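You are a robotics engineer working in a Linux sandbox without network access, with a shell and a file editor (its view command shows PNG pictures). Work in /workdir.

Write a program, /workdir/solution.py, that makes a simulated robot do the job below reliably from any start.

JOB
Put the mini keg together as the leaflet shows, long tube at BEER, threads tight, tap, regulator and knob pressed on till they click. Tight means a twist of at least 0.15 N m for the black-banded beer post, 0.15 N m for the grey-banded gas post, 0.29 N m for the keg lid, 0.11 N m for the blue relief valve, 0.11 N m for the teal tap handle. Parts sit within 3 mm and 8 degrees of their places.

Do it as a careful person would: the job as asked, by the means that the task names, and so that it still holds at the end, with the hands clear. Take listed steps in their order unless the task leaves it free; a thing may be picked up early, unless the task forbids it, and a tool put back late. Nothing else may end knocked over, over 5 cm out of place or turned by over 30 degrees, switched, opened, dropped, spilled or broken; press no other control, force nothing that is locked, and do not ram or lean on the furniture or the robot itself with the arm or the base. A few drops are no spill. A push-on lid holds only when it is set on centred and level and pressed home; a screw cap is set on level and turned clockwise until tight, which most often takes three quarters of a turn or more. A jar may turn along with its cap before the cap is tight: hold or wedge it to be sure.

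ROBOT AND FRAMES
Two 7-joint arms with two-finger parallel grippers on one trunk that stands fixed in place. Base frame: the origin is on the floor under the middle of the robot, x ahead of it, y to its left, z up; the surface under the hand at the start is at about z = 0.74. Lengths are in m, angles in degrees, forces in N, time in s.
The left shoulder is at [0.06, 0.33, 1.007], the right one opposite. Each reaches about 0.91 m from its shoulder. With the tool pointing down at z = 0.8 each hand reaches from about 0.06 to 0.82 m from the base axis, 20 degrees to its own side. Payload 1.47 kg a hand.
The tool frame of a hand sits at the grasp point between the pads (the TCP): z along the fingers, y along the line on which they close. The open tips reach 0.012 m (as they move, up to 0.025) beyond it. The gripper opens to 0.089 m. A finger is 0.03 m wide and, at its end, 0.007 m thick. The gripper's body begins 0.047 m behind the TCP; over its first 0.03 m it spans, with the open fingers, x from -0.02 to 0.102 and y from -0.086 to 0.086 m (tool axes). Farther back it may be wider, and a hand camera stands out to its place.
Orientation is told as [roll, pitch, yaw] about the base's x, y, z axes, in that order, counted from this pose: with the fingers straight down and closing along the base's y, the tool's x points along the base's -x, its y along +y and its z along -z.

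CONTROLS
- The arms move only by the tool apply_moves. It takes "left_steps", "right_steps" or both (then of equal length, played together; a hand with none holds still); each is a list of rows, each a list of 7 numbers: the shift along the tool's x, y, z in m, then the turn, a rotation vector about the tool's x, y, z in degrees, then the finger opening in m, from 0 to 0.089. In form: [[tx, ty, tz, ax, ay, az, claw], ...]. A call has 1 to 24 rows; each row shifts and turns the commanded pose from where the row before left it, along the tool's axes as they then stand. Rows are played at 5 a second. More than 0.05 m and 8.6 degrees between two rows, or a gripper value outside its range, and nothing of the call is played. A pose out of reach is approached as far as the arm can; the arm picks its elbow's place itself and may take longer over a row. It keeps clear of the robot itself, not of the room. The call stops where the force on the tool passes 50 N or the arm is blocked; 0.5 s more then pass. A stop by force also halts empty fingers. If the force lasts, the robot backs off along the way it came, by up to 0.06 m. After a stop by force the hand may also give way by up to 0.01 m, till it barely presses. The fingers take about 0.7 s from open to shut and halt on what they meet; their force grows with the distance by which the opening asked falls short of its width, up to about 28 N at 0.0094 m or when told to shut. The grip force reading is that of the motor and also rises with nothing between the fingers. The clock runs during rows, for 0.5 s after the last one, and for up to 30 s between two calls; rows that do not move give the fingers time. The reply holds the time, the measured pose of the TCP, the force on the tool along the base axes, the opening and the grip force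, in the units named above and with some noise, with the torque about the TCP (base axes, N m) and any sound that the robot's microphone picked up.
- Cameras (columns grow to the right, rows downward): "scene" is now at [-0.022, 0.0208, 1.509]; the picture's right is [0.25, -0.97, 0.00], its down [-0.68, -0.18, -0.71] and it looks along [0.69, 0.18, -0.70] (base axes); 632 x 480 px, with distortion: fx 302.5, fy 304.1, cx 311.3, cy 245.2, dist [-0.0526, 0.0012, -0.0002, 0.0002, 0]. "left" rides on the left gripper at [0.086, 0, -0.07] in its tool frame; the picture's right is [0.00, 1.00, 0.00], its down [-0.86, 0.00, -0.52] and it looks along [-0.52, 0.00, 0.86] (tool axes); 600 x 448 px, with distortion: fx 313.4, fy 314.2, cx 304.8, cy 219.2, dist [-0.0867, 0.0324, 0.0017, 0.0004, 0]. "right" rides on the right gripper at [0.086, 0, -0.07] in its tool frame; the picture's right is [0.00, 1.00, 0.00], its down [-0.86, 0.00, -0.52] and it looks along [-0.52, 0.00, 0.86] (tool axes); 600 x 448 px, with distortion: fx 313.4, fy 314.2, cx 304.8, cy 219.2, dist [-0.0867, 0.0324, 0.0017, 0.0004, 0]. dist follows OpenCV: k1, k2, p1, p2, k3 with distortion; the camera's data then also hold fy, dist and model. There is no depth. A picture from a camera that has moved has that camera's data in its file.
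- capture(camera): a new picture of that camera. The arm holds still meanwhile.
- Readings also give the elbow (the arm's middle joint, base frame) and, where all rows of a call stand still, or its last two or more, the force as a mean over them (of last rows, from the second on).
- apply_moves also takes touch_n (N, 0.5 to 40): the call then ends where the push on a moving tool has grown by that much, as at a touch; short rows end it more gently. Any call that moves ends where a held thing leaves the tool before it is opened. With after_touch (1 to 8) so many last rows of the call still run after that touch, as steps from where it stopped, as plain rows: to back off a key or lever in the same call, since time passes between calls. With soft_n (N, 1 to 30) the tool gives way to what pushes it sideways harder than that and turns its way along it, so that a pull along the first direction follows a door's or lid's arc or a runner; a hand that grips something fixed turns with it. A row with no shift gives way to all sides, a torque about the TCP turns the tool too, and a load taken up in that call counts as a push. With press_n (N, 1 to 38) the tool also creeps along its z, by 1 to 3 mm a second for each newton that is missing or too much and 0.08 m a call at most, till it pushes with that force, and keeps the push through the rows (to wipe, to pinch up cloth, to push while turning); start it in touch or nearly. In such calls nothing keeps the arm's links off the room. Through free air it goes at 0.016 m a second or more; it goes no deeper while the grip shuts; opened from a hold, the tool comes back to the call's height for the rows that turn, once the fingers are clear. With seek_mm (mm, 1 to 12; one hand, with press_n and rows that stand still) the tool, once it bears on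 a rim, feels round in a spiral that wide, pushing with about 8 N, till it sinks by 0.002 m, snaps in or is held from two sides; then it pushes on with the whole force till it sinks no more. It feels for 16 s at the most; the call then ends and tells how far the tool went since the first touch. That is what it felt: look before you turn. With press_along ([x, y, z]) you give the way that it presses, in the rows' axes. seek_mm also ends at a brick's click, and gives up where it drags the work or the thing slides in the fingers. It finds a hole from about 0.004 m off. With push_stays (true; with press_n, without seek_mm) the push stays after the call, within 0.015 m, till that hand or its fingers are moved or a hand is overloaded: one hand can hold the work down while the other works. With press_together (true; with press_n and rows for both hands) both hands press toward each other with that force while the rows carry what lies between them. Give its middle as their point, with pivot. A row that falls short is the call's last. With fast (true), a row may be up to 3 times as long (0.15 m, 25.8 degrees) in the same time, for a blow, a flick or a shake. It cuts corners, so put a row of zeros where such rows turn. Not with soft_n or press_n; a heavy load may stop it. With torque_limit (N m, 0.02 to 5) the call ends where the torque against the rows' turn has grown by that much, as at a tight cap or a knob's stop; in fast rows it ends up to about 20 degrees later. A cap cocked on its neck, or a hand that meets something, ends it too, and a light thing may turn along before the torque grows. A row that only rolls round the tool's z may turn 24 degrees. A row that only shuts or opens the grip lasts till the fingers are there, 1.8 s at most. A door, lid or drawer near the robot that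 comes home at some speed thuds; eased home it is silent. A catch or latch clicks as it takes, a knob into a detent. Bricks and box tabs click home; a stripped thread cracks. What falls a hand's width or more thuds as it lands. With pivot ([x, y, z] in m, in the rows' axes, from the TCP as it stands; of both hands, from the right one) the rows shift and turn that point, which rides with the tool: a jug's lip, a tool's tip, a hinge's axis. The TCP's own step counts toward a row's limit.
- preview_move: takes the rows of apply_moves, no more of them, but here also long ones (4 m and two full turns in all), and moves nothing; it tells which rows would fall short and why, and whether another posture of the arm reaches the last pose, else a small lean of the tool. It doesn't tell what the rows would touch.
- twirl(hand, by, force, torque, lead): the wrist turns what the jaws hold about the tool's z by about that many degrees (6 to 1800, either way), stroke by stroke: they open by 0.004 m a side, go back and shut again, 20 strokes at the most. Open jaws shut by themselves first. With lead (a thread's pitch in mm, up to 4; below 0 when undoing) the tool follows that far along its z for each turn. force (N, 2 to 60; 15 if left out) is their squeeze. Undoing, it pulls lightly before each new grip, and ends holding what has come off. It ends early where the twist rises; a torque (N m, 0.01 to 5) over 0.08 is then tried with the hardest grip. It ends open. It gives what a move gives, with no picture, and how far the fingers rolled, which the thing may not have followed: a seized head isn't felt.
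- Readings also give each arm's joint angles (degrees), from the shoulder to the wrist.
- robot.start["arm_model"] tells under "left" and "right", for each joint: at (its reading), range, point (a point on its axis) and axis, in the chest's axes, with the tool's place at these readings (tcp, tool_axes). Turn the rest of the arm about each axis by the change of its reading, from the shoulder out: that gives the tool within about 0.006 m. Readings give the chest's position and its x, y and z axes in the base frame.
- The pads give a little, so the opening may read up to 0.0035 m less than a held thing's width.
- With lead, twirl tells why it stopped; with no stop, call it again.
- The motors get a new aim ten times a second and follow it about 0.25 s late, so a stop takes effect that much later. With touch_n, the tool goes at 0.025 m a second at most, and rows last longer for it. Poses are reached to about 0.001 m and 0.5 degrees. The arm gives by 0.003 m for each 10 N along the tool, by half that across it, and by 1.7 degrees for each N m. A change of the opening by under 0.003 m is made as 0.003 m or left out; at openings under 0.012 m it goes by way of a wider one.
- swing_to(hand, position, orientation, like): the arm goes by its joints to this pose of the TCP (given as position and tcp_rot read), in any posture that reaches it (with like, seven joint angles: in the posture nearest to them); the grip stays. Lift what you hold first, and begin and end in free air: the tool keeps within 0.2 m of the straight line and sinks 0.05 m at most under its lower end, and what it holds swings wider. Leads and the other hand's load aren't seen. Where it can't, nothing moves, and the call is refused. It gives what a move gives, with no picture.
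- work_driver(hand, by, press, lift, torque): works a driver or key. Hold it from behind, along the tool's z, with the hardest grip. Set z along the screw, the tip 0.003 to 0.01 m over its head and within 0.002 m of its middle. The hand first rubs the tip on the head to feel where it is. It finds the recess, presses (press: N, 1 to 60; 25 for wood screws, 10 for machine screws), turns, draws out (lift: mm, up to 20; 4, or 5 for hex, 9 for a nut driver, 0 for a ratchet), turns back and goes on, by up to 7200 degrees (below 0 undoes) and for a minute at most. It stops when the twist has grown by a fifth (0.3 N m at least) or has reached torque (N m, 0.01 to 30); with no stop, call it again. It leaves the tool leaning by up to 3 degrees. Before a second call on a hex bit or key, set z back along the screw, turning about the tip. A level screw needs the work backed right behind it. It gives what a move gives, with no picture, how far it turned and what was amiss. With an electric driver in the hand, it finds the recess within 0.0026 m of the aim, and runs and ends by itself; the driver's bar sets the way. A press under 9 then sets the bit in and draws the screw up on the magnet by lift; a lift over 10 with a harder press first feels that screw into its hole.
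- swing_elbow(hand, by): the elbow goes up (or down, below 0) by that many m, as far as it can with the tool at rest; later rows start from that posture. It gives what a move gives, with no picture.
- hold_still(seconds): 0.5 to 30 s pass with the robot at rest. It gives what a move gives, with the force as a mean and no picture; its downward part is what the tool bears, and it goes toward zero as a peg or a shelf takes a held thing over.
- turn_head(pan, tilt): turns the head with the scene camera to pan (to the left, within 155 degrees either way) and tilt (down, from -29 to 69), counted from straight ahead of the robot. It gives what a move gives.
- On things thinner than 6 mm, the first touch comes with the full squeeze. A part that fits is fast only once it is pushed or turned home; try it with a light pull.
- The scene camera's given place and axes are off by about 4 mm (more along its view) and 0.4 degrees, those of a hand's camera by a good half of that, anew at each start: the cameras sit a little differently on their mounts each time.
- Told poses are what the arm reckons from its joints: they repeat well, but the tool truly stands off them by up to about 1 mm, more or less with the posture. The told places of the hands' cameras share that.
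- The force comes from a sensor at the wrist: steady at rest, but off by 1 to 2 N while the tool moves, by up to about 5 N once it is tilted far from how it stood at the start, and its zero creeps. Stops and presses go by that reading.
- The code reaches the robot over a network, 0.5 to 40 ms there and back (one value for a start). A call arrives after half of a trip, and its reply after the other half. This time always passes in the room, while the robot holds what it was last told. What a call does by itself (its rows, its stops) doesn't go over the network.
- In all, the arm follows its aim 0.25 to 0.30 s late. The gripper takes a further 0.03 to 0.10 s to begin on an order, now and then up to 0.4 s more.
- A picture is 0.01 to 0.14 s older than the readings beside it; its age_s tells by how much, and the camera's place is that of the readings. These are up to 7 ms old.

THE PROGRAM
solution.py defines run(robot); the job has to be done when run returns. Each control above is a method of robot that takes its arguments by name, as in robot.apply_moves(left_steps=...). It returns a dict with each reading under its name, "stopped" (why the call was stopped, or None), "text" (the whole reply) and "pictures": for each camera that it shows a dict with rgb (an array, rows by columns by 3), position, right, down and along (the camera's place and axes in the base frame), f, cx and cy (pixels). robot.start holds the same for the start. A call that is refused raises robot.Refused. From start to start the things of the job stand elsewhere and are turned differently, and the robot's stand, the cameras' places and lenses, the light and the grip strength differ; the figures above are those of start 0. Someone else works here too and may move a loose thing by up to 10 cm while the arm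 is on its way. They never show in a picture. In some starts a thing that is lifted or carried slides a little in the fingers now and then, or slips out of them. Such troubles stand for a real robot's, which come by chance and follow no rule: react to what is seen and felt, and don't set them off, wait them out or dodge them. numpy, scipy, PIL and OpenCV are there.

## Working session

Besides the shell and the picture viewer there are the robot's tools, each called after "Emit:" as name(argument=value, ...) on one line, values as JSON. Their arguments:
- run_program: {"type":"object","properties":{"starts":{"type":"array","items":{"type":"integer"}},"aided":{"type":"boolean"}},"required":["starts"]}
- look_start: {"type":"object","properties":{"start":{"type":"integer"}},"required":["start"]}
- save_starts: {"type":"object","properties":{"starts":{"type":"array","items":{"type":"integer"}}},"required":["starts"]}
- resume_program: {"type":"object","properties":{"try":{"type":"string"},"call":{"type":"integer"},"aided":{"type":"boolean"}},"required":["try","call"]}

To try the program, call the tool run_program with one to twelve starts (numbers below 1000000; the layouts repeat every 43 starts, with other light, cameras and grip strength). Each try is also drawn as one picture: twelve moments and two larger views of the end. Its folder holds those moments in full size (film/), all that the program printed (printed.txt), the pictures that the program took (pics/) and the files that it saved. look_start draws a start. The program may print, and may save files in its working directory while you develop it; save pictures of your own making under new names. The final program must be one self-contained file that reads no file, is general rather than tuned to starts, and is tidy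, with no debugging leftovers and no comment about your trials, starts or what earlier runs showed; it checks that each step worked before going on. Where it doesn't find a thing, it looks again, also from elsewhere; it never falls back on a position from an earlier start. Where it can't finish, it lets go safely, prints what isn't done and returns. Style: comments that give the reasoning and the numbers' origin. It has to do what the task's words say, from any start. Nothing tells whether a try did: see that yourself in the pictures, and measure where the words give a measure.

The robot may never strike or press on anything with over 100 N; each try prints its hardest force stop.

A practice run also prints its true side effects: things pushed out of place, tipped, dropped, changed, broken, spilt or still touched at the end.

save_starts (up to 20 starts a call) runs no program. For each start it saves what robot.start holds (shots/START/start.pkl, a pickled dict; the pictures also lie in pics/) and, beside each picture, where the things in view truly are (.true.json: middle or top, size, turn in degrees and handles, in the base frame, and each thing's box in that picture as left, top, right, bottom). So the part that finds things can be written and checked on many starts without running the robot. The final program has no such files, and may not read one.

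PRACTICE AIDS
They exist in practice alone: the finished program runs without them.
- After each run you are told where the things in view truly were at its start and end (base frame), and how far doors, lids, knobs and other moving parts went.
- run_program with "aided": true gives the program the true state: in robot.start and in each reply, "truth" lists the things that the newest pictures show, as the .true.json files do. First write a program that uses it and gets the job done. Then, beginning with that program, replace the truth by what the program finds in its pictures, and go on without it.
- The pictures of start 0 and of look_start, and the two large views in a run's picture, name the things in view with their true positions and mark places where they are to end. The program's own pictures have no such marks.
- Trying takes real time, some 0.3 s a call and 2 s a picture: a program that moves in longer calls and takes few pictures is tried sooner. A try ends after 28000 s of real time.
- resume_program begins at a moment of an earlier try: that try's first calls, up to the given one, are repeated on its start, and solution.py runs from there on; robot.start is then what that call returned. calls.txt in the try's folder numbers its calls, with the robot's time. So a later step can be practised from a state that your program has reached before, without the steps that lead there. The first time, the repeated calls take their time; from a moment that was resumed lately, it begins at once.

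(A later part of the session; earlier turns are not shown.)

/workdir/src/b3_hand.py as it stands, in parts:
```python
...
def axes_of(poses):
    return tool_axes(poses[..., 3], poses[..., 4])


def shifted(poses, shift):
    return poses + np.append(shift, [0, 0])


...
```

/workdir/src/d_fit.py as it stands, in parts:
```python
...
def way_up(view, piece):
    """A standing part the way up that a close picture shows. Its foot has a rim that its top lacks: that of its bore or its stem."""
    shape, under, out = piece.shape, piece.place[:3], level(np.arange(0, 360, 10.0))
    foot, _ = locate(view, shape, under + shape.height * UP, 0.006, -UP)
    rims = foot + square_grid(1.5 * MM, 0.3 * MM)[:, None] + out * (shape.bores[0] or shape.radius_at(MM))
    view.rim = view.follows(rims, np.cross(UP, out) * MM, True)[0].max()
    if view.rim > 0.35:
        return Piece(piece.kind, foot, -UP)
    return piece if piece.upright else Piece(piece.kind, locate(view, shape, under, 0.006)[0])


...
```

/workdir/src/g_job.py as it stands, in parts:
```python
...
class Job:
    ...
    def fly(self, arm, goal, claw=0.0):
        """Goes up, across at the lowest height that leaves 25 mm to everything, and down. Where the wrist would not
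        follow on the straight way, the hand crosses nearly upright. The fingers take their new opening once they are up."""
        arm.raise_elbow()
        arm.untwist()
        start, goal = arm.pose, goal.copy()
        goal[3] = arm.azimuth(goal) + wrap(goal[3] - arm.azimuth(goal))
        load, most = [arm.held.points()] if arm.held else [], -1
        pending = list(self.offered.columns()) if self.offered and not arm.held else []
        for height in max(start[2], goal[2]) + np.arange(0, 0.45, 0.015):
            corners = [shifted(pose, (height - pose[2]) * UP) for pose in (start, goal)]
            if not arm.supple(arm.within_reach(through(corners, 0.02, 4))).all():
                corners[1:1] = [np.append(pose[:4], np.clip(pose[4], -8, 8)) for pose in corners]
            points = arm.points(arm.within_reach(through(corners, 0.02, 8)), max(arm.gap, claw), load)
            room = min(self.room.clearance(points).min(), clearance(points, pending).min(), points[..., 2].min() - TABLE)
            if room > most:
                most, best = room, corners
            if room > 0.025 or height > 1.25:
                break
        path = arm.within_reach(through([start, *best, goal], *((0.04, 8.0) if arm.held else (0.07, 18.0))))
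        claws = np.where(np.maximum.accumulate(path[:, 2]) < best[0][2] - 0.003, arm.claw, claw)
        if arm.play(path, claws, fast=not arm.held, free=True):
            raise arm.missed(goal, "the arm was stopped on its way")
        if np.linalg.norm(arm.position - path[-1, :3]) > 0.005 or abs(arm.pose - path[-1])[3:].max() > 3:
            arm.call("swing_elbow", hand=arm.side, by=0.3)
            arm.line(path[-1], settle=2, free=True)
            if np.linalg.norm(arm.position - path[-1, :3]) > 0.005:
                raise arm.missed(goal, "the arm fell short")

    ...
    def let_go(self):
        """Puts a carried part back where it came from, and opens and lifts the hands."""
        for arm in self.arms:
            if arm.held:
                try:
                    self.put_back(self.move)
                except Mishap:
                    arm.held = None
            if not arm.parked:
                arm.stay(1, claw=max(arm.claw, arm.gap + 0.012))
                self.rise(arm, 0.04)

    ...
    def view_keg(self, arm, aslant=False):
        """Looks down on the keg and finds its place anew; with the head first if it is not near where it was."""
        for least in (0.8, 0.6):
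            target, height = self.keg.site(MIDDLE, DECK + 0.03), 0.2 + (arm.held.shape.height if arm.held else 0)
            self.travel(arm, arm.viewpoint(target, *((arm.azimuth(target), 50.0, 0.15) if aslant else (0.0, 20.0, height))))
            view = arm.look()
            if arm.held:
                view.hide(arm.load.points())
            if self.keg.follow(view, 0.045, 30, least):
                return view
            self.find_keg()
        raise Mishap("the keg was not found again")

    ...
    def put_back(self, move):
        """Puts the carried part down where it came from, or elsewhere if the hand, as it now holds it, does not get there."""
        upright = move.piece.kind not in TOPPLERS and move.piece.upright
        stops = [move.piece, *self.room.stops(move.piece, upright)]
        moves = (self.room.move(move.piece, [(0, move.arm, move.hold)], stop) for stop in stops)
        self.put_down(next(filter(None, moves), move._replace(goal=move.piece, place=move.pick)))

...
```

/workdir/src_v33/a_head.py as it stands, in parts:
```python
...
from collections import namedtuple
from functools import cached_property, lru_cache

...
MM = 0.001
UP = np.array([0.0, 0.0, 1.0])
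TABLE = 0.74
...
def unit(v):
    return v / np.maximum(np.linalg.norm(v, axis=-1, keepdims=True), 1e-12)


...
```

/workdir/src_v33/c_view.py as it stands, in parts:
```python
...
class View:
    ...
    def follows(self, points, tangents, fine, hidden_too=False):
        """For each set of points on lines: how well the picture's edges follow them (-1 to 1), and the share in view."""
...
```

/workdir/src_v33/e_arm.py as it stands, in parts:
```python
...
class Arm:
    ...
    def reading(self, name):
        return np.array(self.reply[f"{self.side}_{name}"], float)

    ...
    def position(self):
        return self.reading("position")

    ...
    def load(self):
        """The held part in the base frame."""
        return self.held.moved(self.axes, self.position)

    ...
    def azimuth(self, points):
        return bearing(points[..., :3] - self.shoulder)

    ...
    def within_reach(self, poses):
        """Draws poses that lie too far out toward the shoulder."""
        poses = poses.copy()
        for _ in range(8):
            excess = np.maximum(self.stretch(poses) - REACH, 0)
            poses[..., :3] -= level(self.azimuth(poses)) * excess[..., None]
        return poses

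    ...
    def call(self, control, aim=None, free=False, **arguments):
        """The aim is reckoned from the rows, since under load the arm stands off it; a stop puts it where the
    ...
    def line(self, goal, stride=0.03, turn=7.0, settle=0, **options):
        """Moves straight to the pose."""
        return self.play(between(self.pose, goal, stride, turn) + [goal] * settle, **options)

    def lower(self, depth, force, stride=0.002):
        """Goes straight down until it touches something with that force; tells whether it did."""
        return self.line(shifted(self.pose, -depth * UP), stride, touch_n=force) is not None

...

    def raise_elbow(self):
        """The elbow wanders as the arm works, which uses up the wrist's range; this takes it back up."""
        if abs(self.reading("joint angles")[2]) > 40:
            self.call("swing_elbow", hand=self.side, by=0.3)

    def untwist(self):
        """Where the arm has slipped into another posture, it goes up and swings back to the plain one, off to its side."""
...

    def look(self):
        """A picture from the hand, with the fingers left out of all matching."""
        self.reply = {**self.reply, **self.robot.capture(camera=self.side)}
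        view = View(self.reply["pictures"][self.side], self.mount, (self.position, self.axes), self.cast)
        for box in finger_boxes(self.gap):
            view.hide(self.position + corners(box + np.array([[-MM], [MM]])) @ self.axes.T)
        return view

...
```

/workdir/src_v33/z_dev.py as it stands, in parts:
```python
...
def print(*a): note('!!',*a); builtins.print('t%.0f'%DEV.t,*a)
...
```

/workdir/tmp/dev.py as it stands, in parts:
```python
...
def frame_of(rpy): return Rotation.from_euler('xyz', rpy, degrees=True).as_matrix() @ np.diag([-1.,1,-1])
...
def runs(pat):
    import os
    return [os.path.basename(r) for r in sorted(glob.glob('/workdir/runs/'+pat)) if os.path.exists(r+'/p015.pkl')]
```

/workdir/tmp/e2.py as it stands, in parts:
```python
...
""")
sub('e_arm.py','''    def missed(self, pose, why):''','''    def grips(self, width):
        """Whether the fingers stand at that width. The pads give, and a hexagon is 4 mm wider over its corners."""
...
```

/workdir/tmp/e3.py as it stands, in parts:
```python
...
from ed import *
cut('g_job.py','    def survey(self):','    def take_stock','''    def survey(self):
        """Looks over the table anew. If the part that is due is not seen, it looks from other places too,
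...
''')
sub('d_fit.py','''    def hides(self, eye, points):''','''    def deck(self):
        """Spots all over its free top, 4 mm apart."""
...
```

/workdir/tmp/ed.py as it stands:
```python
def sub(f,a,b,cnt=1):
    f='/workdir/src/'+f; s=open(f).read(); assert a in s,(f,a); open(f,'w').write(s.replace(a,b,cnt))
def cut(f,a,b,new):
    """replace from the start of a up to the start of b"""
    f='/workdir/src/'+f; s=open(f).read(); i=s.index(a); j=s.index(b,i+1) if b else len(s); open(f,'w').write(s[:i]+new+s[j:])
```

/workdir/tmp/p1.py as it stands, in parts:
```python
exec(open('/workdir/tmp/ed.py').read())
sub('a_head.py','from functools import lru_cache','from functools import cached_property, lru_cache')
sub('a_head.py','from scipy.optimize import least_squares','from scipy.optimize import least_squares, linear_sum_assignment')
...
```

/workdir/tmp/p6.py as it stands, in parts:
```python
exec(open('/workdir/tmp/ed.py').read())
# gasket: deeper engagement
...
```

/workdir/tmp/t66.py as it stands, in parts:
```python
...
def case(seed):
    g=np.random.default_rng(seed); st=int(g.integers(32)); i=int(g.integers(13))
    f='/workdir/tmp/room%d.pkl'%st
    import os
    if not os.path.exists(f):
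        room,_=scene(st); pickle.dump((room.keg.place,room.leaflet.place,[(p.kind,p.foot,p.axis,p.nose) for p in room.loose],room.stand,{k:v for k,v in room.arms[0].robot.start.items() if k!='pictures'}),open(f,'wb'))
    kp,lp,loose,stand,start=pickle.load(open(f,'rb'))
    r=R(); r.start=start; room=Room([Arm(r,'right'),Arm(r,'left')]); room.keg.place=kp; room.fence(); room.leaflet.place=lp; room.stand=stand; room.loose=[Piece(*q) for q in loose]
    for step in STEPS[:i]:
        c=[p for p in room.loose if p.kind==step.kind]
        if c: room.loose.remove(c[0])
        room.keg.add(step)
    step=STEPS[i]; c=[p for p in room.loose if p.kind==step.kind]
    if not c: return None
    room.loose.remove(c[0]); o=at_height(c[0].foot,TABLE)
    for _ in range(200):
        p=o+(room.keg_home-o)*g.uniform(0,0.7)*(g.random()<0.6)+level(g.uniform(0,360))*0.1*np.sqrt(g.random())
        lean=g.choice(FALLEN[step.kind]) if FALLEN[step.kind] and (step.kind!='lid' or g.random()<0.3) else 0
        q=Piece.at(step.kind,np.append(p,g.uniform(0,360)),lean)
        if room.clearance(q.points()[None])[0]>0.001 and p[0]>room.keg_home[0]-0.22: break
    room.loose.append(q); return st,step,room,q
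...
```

View /workdir/tmp/a.png

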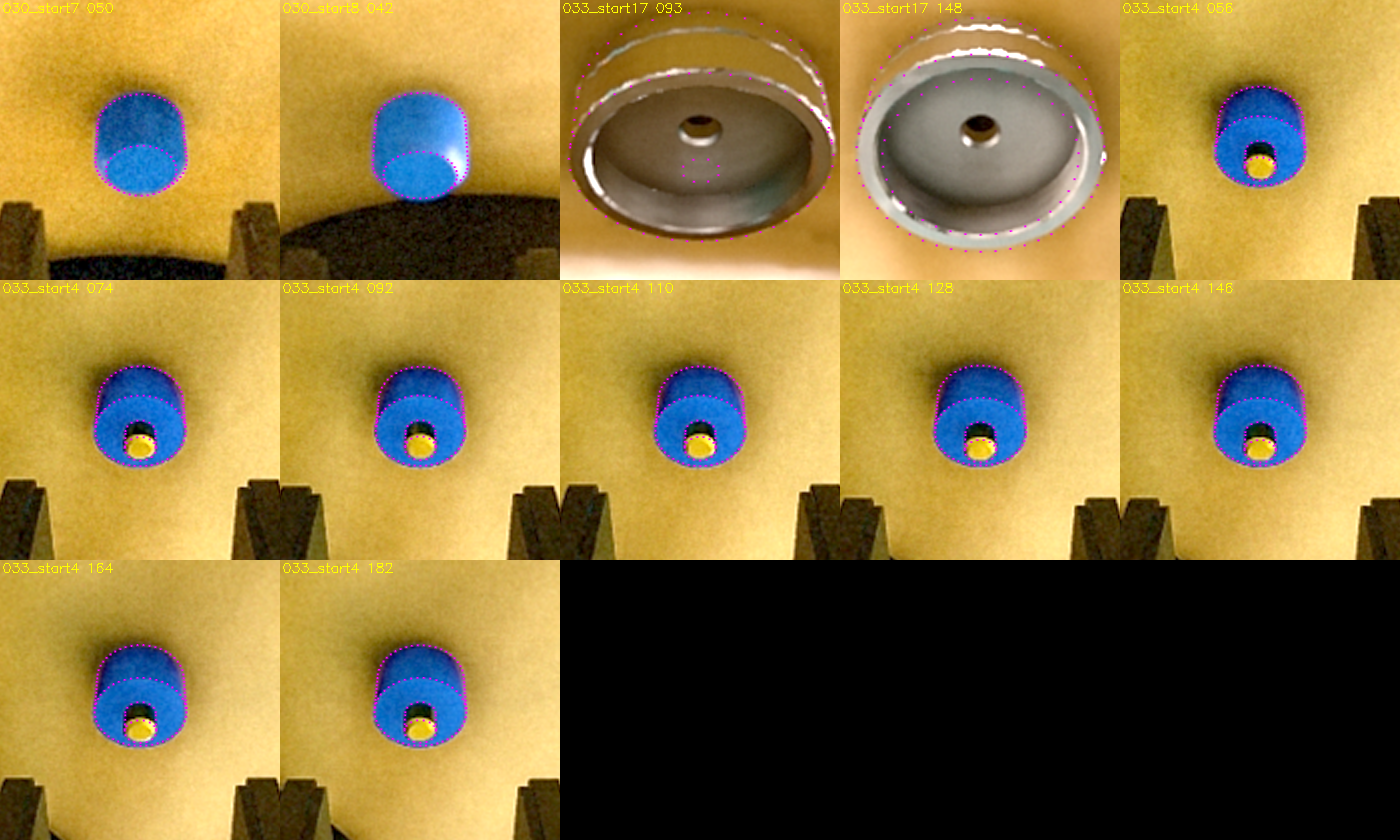

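```bash
cd /workdir && python3 - <<'EOF'
exec(open('tmp/ed.py').read())
sub('d_fit.py','''    view.rim = view.follows(rims, np.cross(UP, out) * MM, True)[0].max()
    if view.rim > 0.35:
''','''    # The valve's chamfer runs close to where its stem would be; on the other parts nothing does.
    if view.follows(rims, np.cross(UP, out) * MM, True)[0].max() > (0.5 if piece.kind == "valve" else 0.16):
''')
EOF
grep -n -E "swing_|!!" runs/033_start18/log.txt | cut -c1-260 | head -40; grep -c swing_elbow runs/03[03]*/log.txt;  grep -c swing_to runs/03[03]*/log.txt
```

```text
2:#2 t4.4 l swing_elbow n0 by=0.3 0.4328 0.1652 1.0607 h-180.0 t-0.0 F-0.1,0.0,0.0  g88.9/0 q3=-40 q7=-145 
10:#10 t18.1 r swing_elbow n0 by=0.3 0.5732 -0.0640 1.0425 h129.2 t0.2 F-0.1,-0.3,0.0  g0.0/23 q3=30 q7=-95 
26:#26 t39.9 l swing_elbow n0 by=0.3 0.5413 -0.0662 1.0419 h62.1 t-0.0 F-0.3,-0.1,-0.1  g0.0/21 q3=-31 q7=93 
37:!! MISSED knob [-0.106 -0.159  0.74 ]
87:#74 t143.1 l swing_elbow n0 by=0.3 0.5499 0.0193 0.9733 h-15.0 t1.2 F-0.1,0.0,-0.5  g24.6/0 q3=-28 q7=10 
150:#118 t211.2 l swing_elbow n0 by=0.3 0.4389 0.3186 0.8112 h30.0 t-5.0 F-0.3,0.1,-0.4  g24.2/28 q3=-108 q7=34 
152:!! gas post: swing_to was refused: it found no way there; nothing moved
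153:#120 t215.3 l swing_elbow n0 by=0.3 0.4388 0.3187 1.1698 h30.0 t-5.1 F-0.2,-0.2,-0.5  g24.2/27 q3=-138 q7=19 
157:#124 t219.0 l swing_elbow n0 by=0.3 0.4388 0.3186 1.2105 h30.0 t-5.1 F0.0,0.0,0.0  g36.3/0 q3=-136 q7=22 
159:#126 t223.8 l swing_to n0 positi=[0.34 0.58 1.17],orient=[   0.    0. -150.],like=[-42. -10.   0.  90.   0. 100.   0.] 0.3399 0.5800 1.1701 h29.9 t0.0 F0.0,0.2,-0.1  g36.3/0 q3=-5 q7=-10 
164:#129 t230.7 l swing_elbow n0 by=0.3 0.4904 -0.0480 1.0334 h-0.0 t19.9 F0.0,0.3,-0.3  g0.0/21 q3=50 q7=60 
167:#132 t233.6 l swing_elbow n0 by=0.3 0.6253 0.0815 1.0229 h0.2 t22.1 F0.0,0.1,-0.3  g0.0/21 q3=42 q7=42 
174:#139 t240.5 l swing_elbow n0 by=0.3 0.4354 0.0522 1.0230 h-0.1 t21.9 F-0.1,0.3,-0.2  g0.0/21 q3=16 q7=48 
184:!! LYING gas post [0.778, 0.328, 0.752] 90 found
186:!! no plan gas post [0.248 0.375 0.754]
187:!! gas post: no hand gets at it
194:#153 t271.2 r swing_elbow n0 by=0.3 0.4895 -0.0483 1.0348 h0.0 t20.0 F0.0,0.3,-0.2  g0.0/23 q3=58 q7=36 
197:#156 t274.1 r swing_elbow n0 by=0.3 0.6242 -0.1801 1.0228 h0.1 t21.7 F0.0,0.2,-0.1  g0.0/23 q3=50 q7=28 
204:#163 t280.8 r swing_elbow n0 by=0.3 0.4350 -0.1496 1.0223 h-0.2 t22.1 F0.1,0.3,-0.5  g0.0/22 q3=18 q7=29 
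214:!! LYING gas post [0.778, 0.328, 0.752] 90 found
216:!! no plan gas post [0.248 0.377 0.754]
217:!! gas post: no hand gets at it
241:!! LYING gas post [0.778, 0.328, 0.752] 90 found
243:!! no plan gas post [0.248 0.376 0.754]
244:!! gas post: no hand gets at it
268:!! LYING gas post [0.778, 0.328, 0.752] 90 found
270:!! no plan gas post [0.249 0.377 0.754]
271:!! gas post: no hand gets at it
278:#219 t384.8 l swing_elbow n0 by=0.3 0.4886 -0.0492 1.0349 h-0.1 t20.1 F0.2,0.1,-0.2  g0.0/22 q3=45 q7=59 
287:#228 t393.1 l swing_elbow n0 by=0.3 0.4357 0.0508 1.0229 h0.0 t22.0 F-0.2,0.0,0.0  g0.0/23 q3=37 q7=41 
297:!! LYING gas post [0.778, 0.328, 0.752] 90 found
299:!! no plan gas post [0.248 0.375 0.754]
300:!! gas post: no hand gets at it
307:#242 t423.7 r swing_elbow n0 by=0.3 0.4891 -0.0494 1.0346 h0.1 t19.7 F0.0,0.4,-0.2  g0.0/23 q3=60 q7=36 
310:#245 t426.6 r swing_elbow n0 by=0.3 0.6247 -0.1798 1.0223 h0.2 t22.1 F-0.2,0.5,0.1  g0.0/22 q3=51 q7=28 
317:#252 t433.1 r swing_elbow n0 by=0.3 0.4339 -0.1499 1.0230 h-0.0 t21.9 F-0.1,0.2,-0.1  g0.0/23 q3=25 q7=25 
327:!! LYING gas post [0.778, 0.328, 0.752] 90 found
329:!! no plan gas post [0.249 0.376 0.754]
330:!! gas post: no hand gets at it
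337:#266 t464.0 l swing_elbow n0 by=0.3 0.4882 -0.0500 1.0345 h-0.1 t20.1 F0.2,0.1,0.3  g0.0/23 q3=48 q7=60 
runs/030_start10/log.txt:3
runs/030_start11/log.txt:2
runs/030_start12/log.txt:5
runs/030_start26/log.txt:4
runs/030_start4/log.txt:6
runs/030_start7/log.txt:9
runs/030_start8/log.txt:6
runs/030_start9/log.txt:15
runs/033_start14/log.txt:10
runs/033_start15/log.txt:19
runs/033_start16/log.txt:8
runs/033_start17/log.txt:24
runs/033_start18/log.txt:22
runs/033_start4/log.txt:14
runs/030_start10/log.txt:0
runs/030_start11/log.txt:0
runs/030_start12/log.txt:0
runs/030_start26/log.txt:0
runs/030_start4/log.txt:0
runs/030_start7/log.txt:0
runs/030_start8/log.txt:0
runs/030_start9/log.txt:0
runs/033_start14/log.txt:2
runs/033_start15/log.txt:2
runs/033_start16/log.txt:1
runs/033_start17/log.txt:1
runs/033_start18/log.txt:5
runs/033_start4/log.txt:1
```

```bash
cd /workdir && sed -n 138,166p runs/033_start18/log.txt | cut -c1-230; python3 - <<'EOF'
import pickle
p=pickle.load(open('/workdir/runs/033_start18/p001.pkl','rb'))
import glob
s=pickle.load(open(glob.glob('/workdir/shots/*/start.pkl')[0],'rb'))
for side in ('left','right'):
    m=s['arm_model'][side]
    print(side,m.keys() if isinstance(m,dict) else type(m))
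    print(m)
EOF
```

```text
#111 t199.2 l fly n6 fast=1.0 0.4886 -0.0492 1.0351 h-0.1 t20.0 F0.1,0.1,0.0  g0.0/23 q3=-36 q7=50 
#112   pic 027 view_keg poppet
      keg [ 0.5504 -0.0488 -0.2578] err [0.4 1.2] yaw -90.0
      TRUE [ 0.3 -0.2  0. ] tilt 0 yaw -86.0
      CHECK poppet [0.5 1.  0. ] [ 0.5   0.98  0.   30.21]
== plan gas post left cost 1.0 tilt -5 width 25 pick [ 0.4386  0.3212  0.7766 30.     -5.    ] place [ 0.5507  0.0193  0.9411 90.     -5.    ]
#113 t205.4 l fly n13 fast=1.0 0.4391 0.3214 0.8212 h30.0 t-5.1 F0.0,0.1,0.1  g38.6/0 q3=-92 q7=41 
#114   pic 028 approach gas post
      confirm err [-0.5 -0.6  0. ] nose None moved 2.0
#115 t208.3 l descend n11 touch_=5.0 0.4388 0.3179 0.7761 h30.0 t-5.1 F0.0,0.1,0.1  g38.6/0 q3=-114 q7=49 
#116 t209.2 l grasp n1  0.4388 0.3180 0.7761 h30.0 t-5.1 F-0.1,0.1,0.2  g24.2/28 q3=-114 q7=49 
#117 t210.2 l rise n2  0.4386 0.3186 0.8112 h29.9 t-5.1 F-0.3,0.2,-0.3  g24.2/28 q3=-99 q7=41 
#118 t211.2 l swing_elbow n0 by=0.3 0.4389 0.3186 0.8112 h30.0 t-5.0 F-0.3,0.1,-0.4  g24.2/28 q3=-108 q7=34 
#119 t214.2 l untwist n12  0.4389 0.3187 1.1701 h30.0 t-5.1 F0.2,-0.1,-0.7  g24.2/28 q3=-131 q7=15 
!! gas post: swing_to was refused: it found no way there; nothing moved
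#120 t215.3 l swing_elbow n0 by=0.3 0.4388 0.3187 1.1698 h30.0 t-5.1 F-0.2,-0.2,-0.5  g24.2/27 q3=-138 q7=19 
#121 t216.0 l untwist n1  0.4391 0.3186 1.1708 h30.0 t-5.1 F0.2,0.2,-0.6  g24.2/28 q3=-137 q7=19 
#122 t217.0 l let_go n1  0.4391 0.3185 1.1708 h30.0 t-5.1 F0.1,0.1,0.0  g36.3/0 q3=-137 q7=19  heard: thud
#123 t218.1 l rise n3  0.4389 0.3187 1.2107 h30.0 t-5.0 F0.0,-0.1,0.0  g36.3/0 q3=-137 q7=22 
#124 t219.0 l swing_elbow n0 by=0.3 0.4388 0.3186 1.2105 h30.0 t-5.1 F0.0,0.0,0.0  g36.3/0 q3=-136 q7=22 
#125 t219.9 l untwist n2  0.4388 0.3185 1.1694 h30.0 t-5.2 F0.0,0.2,0.0  g36.3/0 q3=-137 q7=19 
#126 t223.8 l swing_to n0 positi=[0.34 0.58 1.17],orient=[   0.    0. -150.],like=[-42. -10.   0.  90.   0. 100.   0.] 0.3399 0.5800 1.1701 h29.9 t0.0 F0.0,0.2,-0.1  g36.3/0 q3=-5 q7=-10 
#127 t227.4 l fly n15 fast=1.0 0.4902 -0.0480 1.0333 h-0.0 t19.9 F0.4,0.1,0.2  g0.0/21 q3=65 q7=64 
#128   pic 029 view_keg gas post
      keg [ 0.5504 -0.0485 -0.1378] err [0.4 1.5] yaw -90.0
      CHECK gas post None 0.99
#129 t230.7 l swing_elbow n0 by=0.3 0.4904 -0.0480 1.0334 h-0.0 t19.9 F0.0,0.3,-0.3  g0.0/21 q3=50 q7=60 
#130 t232.6 l fly n7 fast=1.0 0.6253 0.0816 1.0227 h0.2 t22.1 F0.0,0.2,-0.1  g0.0/21 q3=42 q7=42 
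#131   pic 030 sweep gas post
left dict_keys(['at', 'range', 'point', 'axis', 'slides', 'tcp', 'tool_axes'])
{'at': [68.32, -31.52, -38.7, 121.32, -19.15, 84.62, -144.13], 'range': [[-175.0, 175.0], [-116.0, 118.0], [-175.0, 175.0], [-3.0, 181.0], [-175.0, 175.0], [-95.0, 178.0], [-175.0, 175.0]], 'point': [[0.06, 0.33, 0.0], [0.06, 0.33, 0.0], [0.0034, 0.4723, 0.2498], [0.0468, 0.452, 0.2712], [0.3436, 0.2687, 0.3117], [0.3436, 0.2687, 0.3117], [0.4051, 0.2242, 0.2146]], 'axis': [[0.0, 0.0, -1.0], [0.9293, 0.3694, 0.0], [0.1931, -0.4858, -0.8525], [0.5284, 0.7836, -0.3268], [-0.8067, 0.5834, 0.0946], [0.586, 0.8103, -0.0002], [0.0007, -0.0002, 1.0]], 'slides': [False, False, False, False, False, False, False], 'tcp': [0.405, 0.2243, 0.0648], 'tool_axes': [[-1.0, 0.0001, 0.0007], [0.0001, 1.0, 0.0002], [-0.0007, 0.0002, -1.0]]}
right dict_keys(['at', 'range', 'point', 'axis', 'slides', 'tcp', 'tool_axes'])
{'at': [31.02, -6.18, -1.44, 109.67, -0.13, 76.49, -150.37], 'range': [[-175.0, 175.0], [-116.0, 118.0], [-175.0, 175.0], [-3.0, 181.0], [-175.0, 175.0], [-95.0, 178.0], [-175.0, 175.0]], 'point': [[0.06, -0.33, 0.0], [0.06, -0.33, 0.0], [0.033, -0.3462, 0.2913], [0.0784, -0.3205, 0.2969], [0.3837, -0.1471, 0.2924], [0.3837, -0.1471, 0.2924], [0.4498, -0.1095, 0.1954]], 'axis': [[0.0, 0.0, 1.0], [-0.5153, 0.857, 0.0], [-0.0922, -0.0554, 0.9942], [-0.4937, 0.8696, 0.0027], [0.8453, 0.4806, -0.2334], [-0.4942, 0.8694, 0.0004], [-0.0001, 0.0005, -1.0]], 'slides': [False, False, False, False, False, False, False], 'tcp': [0.4498, -0.1094, 0.0456], 'tool_axes': [[-1.0, 0.0002, 0.0001], [0.0002, 1.0, 0.0005], [-0.0001, 0.0005, -1.0]]}
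```

```bash
cd /workdir && cat > tmp/t70.py <<'EOF'
exec(open('/workdir/tmp/dev.py').read())
rows=[]
for run in sum([runs(a) for a in sys.argv[1:]],[]):
    for p in load(run):
        h=p['cam']
        if h=='scene': continue
        r=p['read']; q=np.array(r[h+'_joint angles']); E=np.array(r[h+'_elbow']); S=np.array([0.06,0.33 if h=='left' else -0.33,1.007])
        R=frame_of(r[h+'_tcp_rot']); W=np.array(r[h+'_position'])-0.247*R[:,2]; back=S-W; W=W+0.076*unit(back-R[:,2]*(back@R[:,2]))
        u=unit(W-S); e=(E-S)-u*((E-S)@u); top=unit(UP-u*u[2]); sw=np.degrees(np.arctan2(e@np.cross(u,top),e@top))
        rows.append((run,p['no'],p['tag'],h,q,sw,np.linalg.norm(W-S),E[2]))
sw=np.array([r[5] for r in rows]); q3=np.array([r[4][2] for r in rows]); L=np.array([r[6] for r in rows])
print(len(rows),np.percentile(abs(sw),[50,75,90,97,99,100]).round())
for r in rows:
    if abs(r[4][2])>75 or abs(r[5])>50 or r[4][5]<0: print(r[0],r[1],r[2],r[3],r[4].round(),'sw %.0f L %.2f Ez %.2f'%r[5:])
EOF
python3 tmp/t70.py '029*' '030*' '032*' '033*' | cut -c1-150 | head -70
```

```text
2052 [ 4. 11. 19. 29. 39. 55.]
029_start0 003 first_look long tube right [ 16.  52.  60.  42. -44. 101. -87.] sw 55 L 0.64 Ez 1.17
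029_start1 003 first_look long tube right [ 12.  51.  58.  43. -42. 100. -87.] sw 53 L 0.64 Ez 1.17
029_start21 062 sweep gasket right [ -2. -60.  42. 147.  27.  65.  21.] sw -51 L 0.30 Ez 1.19
029_start21 079 sweep gasket right [ -5. -62.  43. 147.  30.  66.  19.] sw -55 L 0.30 Ez 1.18
029_start3 003 first_look long tube right [  3.  46.  67.  60. -42.  96. -82.] sw 51 L 0.61 Ez 1.20
029_start3 065 sweep gasket right [-15. -60.  41. 148.  33.  64.   6.] sw -51 L 0.29 Ez 1.19
032_start10 019 oblique gasket left [ 32. -15.  -2. 162.   2. -18.  -2.] sw -0 L 0.23 Ez 1.30
032_start10 021 oblique gasket left [ 53. -15. -14. 160.  34. -18. -29.] sw -4 L 0.23 Ez 1.30
032_start11 019 oblique gasket left [ 13.  -2.   7. 148.  -3. -16.   3.] sw 0 L 0.30 Ez 1.30
032_start11 021 oblique gasket left [ 24.  -2.  -2. 148.   0. -16.  -0.] sw 0 L 0.30 Ez 1.30
032_start12 019 oblique gasket left [ 16. -10.  12. 156. -20. -17.  17.] sw 2 L 0.26 Ez 1.30
032_start26 019 oblique gasket left [ 30.   5.  -1. 140.  -0. -15.   0.] sw 0 L 0.34 Ez 1.29
032_start7 019 oblique gasket left [ -1. -10.  26. 154. -32. -18.  29.] sw 4 L 0.26 Ez 1.30
032_start7 021 oblique gasket left [ 54. -10. -15. 156.  21. -18. -18.] sw -2 L 0.26 Ez 1.30
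032_start7 023 oblique gasket left [ 68. -10. -25. 154.  33. -18. -29.] sw -4 L 0.26 Ez 1.30
032_start9 019 oblique gasket right [ 31.  -2.  -9. 148.   2. -17.  -2.] sw 0 L 0.30 Ez 1.30
033_start14 036 view_keg gasket right [ 26. -10.   5. 155.  -9. -14.   8.] sw -1 L 0.27 Ez 1.31
033_start14 037 view_keg gasket right [ 59. -10. -17. 153.  36. -15. -31.] sw 3 L 0.27 Ez 1.30
033_start15 037 view_keg gasket right [ 35.  -6.   2. 150.  -1. -14.   1.] sw -0 L 0.29 Ez 1.30
033_start15 038 view_keg gasket right [ 62.  -6. -20. 149.  21. -15. -19.] sw 2 L 0.29 Ez 1.30
033_start16 037 view_keg gasket left [ 19. -16.   5. 160. -22. -15.  18.] sw 2 L 0.24 Ez 1.30
033_start17 003 first_look long tube right [ 18.  51.  57.  42. -42. 101. -88.] sw 52 L 0.64 Ez 1.17
033_start17 038 view_keg gasket left [ 33. -21.  -0. 164.  27. -14. -21.] sw -2 L 0.22 Ez 1.30
033_start17 069 approach lid right [-20.  67.  54.  97.  -6.  -2. -59.] sw 50 L 0.52 Ez 1.09
033_start18 028 approach gas post left [ 92. -12. -92. 142. -14.  43.  41.] sw -13 L 0.33 Ez 1.29
033_start18 122 view_keg gasket right [ 20. -14.   5. 158. -12. -14.  11.] sw -1 L 0.25 Ez 1.30
033_start18 123 view_keg gasket right [ 54. -13. -15. 154.  44. -16. -38.] sw 4 L 0.25 Ez 1.30
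033_start4 041 view_keg gasket right [ 42. -12.  -5. 157.   6. -15.  -5.] sw 1 L 0.26 Ez 1.30
```

```bash
cd /workdir && grep -h -E "!! " runs/029*/log.txt runs/03[03]*/log.txt | sed -E 's/[-0-9.]+//g' | sort | uniq -c | sort -rn | head -40; cat tmp/t36.py; ls shots | tr '\n' ' '; ls tmp/room*.pkl
```

```text
     16 !! LYING valve [, , ]  MISSED
      8 !! valve: no hand gets at it
      8 !! no plan valve [  ]
      8 !! NOT HOME gasket [    ] 
      8 !! NOT HOME gasket [     ] 
      8 !! BAD CONFIRM valve
      7 !! valve: it would not go on
      7 !! no plan knob [    ]
      7 !! knob: no hand gets at it
      7 !! LYING knob [, , ]  found
      7 !! LYING gas post [, , ]  found
      6 !! no plan gas post [  ]
      6 !! gas post: no hand gets at it
      5 !! gasket: it has tipped in the fingers
      4 !! lid: it would not go on
      3 !! lid: the lid slipped out
      3 !! lid: it is no longer where it was
      3 !! beer post: it is no longer where it was
      3 !! NOT HOME gasket [   ] 
      2 !! valve: the valve slipped out
      2 !! regulator: it is no longer where it was
      2 !! no plan lid [     ]
      2 !! no plan gas post [     ]
      2 !! gasket: there is no room to press on it
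      2 !! LYING lid [, , ]  MISSED
      2 !! CONFIRM FAILED lid
      1 !! valve: it is no longer where it was
      1 !! poppet: the poppet slipped out
      1 !! no plan valve [   ]
      1 !! no plan valve [     ]
      1 !! no plan lid [    ]
      1 !! no plan beer post [     ]
      1 !! no plan beer post [      ]
      1 !! lid: the arm fell short
      1 !! lid: it has tipped in the fingers
      1 !! knob: the knob slipped out
      1 !! handle: the handle slipped out
      1 !! gasket: the gasket slipped out
      1 !! gasket: the fingers shut to  mm
      1 !! gas post: swing_to was refused: it found no way there; nothing moved
exec(open('/workdir/tmp/dev.py').read())
sys.path.insert(0,'tmp'); from lay import things
class R: pass
def scene(st):
    T=things(st); k=[t for t in T if t['name']=='mini keg']
    r=R(); r.start=pickle.load(open('shots/%d/start.pkl'%st,'rb')); arms=[Arm(r,'right'),Arm(r,'left')]
    room=Room(arms); room.keg.place=np.array([*k[0]['centre'][:2],0.]); room.fence()
    f=room.leaflet.fit([View(r.start['pictures']['scene'])],room.keg.place+[0.215,0,0],0.064,12)
    for t in T:
        if t['name'] in NAMES:
            n=NAMES[t['name']]
            if not t['tilt']: room.loose.append(Piece(n,truefoot(t),UP,level(t['yaw']-90.) if n in NOSES else None))
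    if st==21: room.loose.append(Piece('gas post',np.array([0.704,0.096,0.74]))); room.leaflet.place=np.array([0.7642,0.11,0.5])
    room.note_stand(); return room,f
def show(m): return '%s%.0f/%.1f'%(m.arm.side[0],m.hold.tilt,m.cost)+('p' if m.hold.width<0.009 else '')+('*' if m.goal.foot[2]<0.77 else '')
if __name__=='__main__':
  for st in map(int,sys.argv[1:]):
    room,f=scene(st); out=[]; t0=time.time()
    for step in STEPS:
        c=[p for p in room.loose if p.kind==step.kind]
        if c:
            m=room.plan(c[0],step)
            if not m:
                s=room.room_for(c[0]); out.append('!!%s %s shift %s'%(step.kind,(c[0].foot-room.keg.site(0,0))[:2],s and s[0]))
                if s is not None: room.keg.place=room.keg.place+s[0]; m=room.plan(c[0],step); out.append(show(m) if m else "NONE")
            elif m.cost>6 or m.goal.foot[2]<0.77: out.append(step.kind+':'+show(m))
            room.loose.remove(c[0])
        else: out.append('(no %s)'%step.kind)
        if step.kind!='gasket': room.keg.tops[step.site]=(FLANGE,DECK) if 'tube' in step.kind else (SHAPES[step.kind],step.home)
    print(st,'L%.2f%s'%(f,(room.leaflet.place-room.keg_home*[1,1,0]).round(3)),room.keg_home[:2],'%.0fs'%(time.time()-t0),' '.join(out))
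0 1 10 11 12 13 14 15 16 17 18 19 2 20 21 22 23 24 25 26 27 28 29 3 30 31 4 5 6 7 8 9 tmp/room13.pkl
tmp/room14.pkl
tmp/room15.pkl
tmp/room17.pkl
tmp/room18.pkl
tmp/room19.pkl
tmp/room21.pkl
tmp/room23.pkl
tmp/room24.pkl
tmp/room25.pkl
tmp/room26.pkl
tmp/room27.pkl
tmp/room28.pkl
tmp/room29.pkl
tmp/room30.pkl
tmp/room4.pkl
```

```bash
cd /workdir && python3 - <<'EOF'
exec(open('tmp/ed.py').read())
cut('e_arm.py','    def raise_elbow(self):','    def look(self):','''    def sort_joints(self):
        """The elbow wanders as the arm works, which uses up the wrist's range, and a wrist that has come out straight
        may have bent on to the wrong side. Both are put right only high up, since the forearm swings about meanwhile."""
        joints = self.reading("joint angles")
        if joints[5] < 0:
            self.line(self.within_reach(shifted(self.pose, (1.17 - self.position[2]) * UP)), free=True)
            rotation = Rotation.from_matrix(axes_of(self.home) * [-1, 1, -1]).as_euler("xyz", degrees=True)
            with suppress(Mishap):
                self.call("swing_to", hand=self.side, position=[*self.home[:2], 1.17], orientation=rotation.tolist(),
                          like=[-42, -10, 0, 90, 0, 100, 0])
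        elif 40 < abs(joints[2]) < 90 and self.position[2] > 0.96:
            self.call("swing_elbow", hand=self.side, by=0.3)

''')
sub('a_head.py','from functools','from contextlib import suppress\nfrom functools')
sub('g_job.py','''        arm.raise_elbow()
        arm.untwist()
''','''        arm.sort_joints()
''')
sub('g_job.py','((arm.azimuth(target), 50.0, 0.15) if aslant','((arm.azimuth(target) - 140 * arm.sign, -12.0, 0.15) if aslant')
sub('g_job.py','''                try:
                    self.put_back(self.move)
                except Mishap:
                    arm.held = None
''','''                with suppress(Mishap):
                    self.put_back(self.move)
            if arm.held:  # it cannot be carried there, so it is set down on whatever is under it
                with suppress(Mishap):
                    arm.lower(arm.position[2] - TABLE, 4, 0.01)
                arm.held = None
''')
EOF
sed -i 's/        room,_=scene(st); pickle.dump/        try: room,_=scene(st)\n        except Exception: return None\n        pickle.dump/' tmp/t66.py
(timeout 560 python3 tmp/t66.py 0 150 > tmp/mc_a.txt 2>&1 &  timeout 560 python3 tmp/t66.py 150 300 > tmp/mc_b.txt 2>&1; wait); cat tmp/mc_a.txt tmp/mc_b.txt | cut -c1-4 | sort | uniq -c; grep -h -v '^OK' tmp/mc_a.txt tmp/mc_b.txt | cut -c1-200
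```

```text
     19 FAIL
    249 OK  
FAIL 30 st 3 poppet keg [0.55 0.05] at [-0.05   0.175] r 0.182 h 90 lean 90  2s
FAIL 35 st 3 gas post keg [0.55 0.05] at [0.245 0.341] r 0.420 h 0 lean 93  1s
FAIL 81 st 1 beer post keg [0.6  0.05] at [ 0.123 -0.074] r 0.143 h -179 lean 93  1s
FAIL 94 st 1 poppet keg [0.6  0.05] at [0.187 0.171] r 0.254 h 94 lean 90  1s
FAIL 96 st 26 tap keg [0.65 0.  ] at [ 0.113 -0.068] r 0.131 h -128 lean 98  1s
FAIL 132 st 27 short tube keg [0.55 0.  ] at [0.222 0.195] r 0.295 h -5 lean 85  1s
FAIL 142 st 0 long tube keg [0.6 0.1] at [-0.026  0.314] r 0.315 h 61 lean 89  2s
FAIL 146 st 28 regulator keg [ 0.55 -0.1 ] at [ 0.165 -0.066] r 0.178 h -240 lean 94  1s
FAIL 150 st 16 long tube keg [0.55 0.05] at [0.045 0.38 ] r 0.383 h -96 lean 89  1s
FAIL 164 st 17 long tube keg [0.55 0.1 ] at [0.032 0.349] r 0.350 h -114 lean 89  1s
FAIL 171 st 25 short tube keg [0.55 0.  ] at [0.17  0.134] r 0.216 h 82 lean 85  1s
FAIL 173 st 26 long tube keg [0.65 0.  ] at [-0.046  0.209] r 0.215 h 87 lean 89  2s
FAIL 246 st 22 poppet keg [0.55 0.05] at [0.096 0.092] r 0.133 h -136 lean 90  1s
FAIL 257 st 24 tap keg [0.55 0.  ] at [ 0.127 -0.092] r 0.157 h -3 lean -98  1s
FAIL 258 st 16 gas post keg [0.55 0.05] at [0.225 0.445] r 0.499 h -43 lean 93  1s
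FAIL 264 st 3 gas post keg [0.55 0.05] at [0.214 0.249] r 0.328 h 50 lean 93  1s
FAIL 270 st 18 beer post keg [ 0.55 -0.05] at [0.015 0.149] r 0.150 h -117 lean 93  1s
FAIL 285 st 23 long tube keg [0.55 0.  ] at [0.166 0.211] r 0.268 h 97 lean 89  1s
FAIL 290 st 8 beer post keg [0.6 0. ] at [ 0.176 -0.018] r 0.177 h -171 lean 93  1s
```

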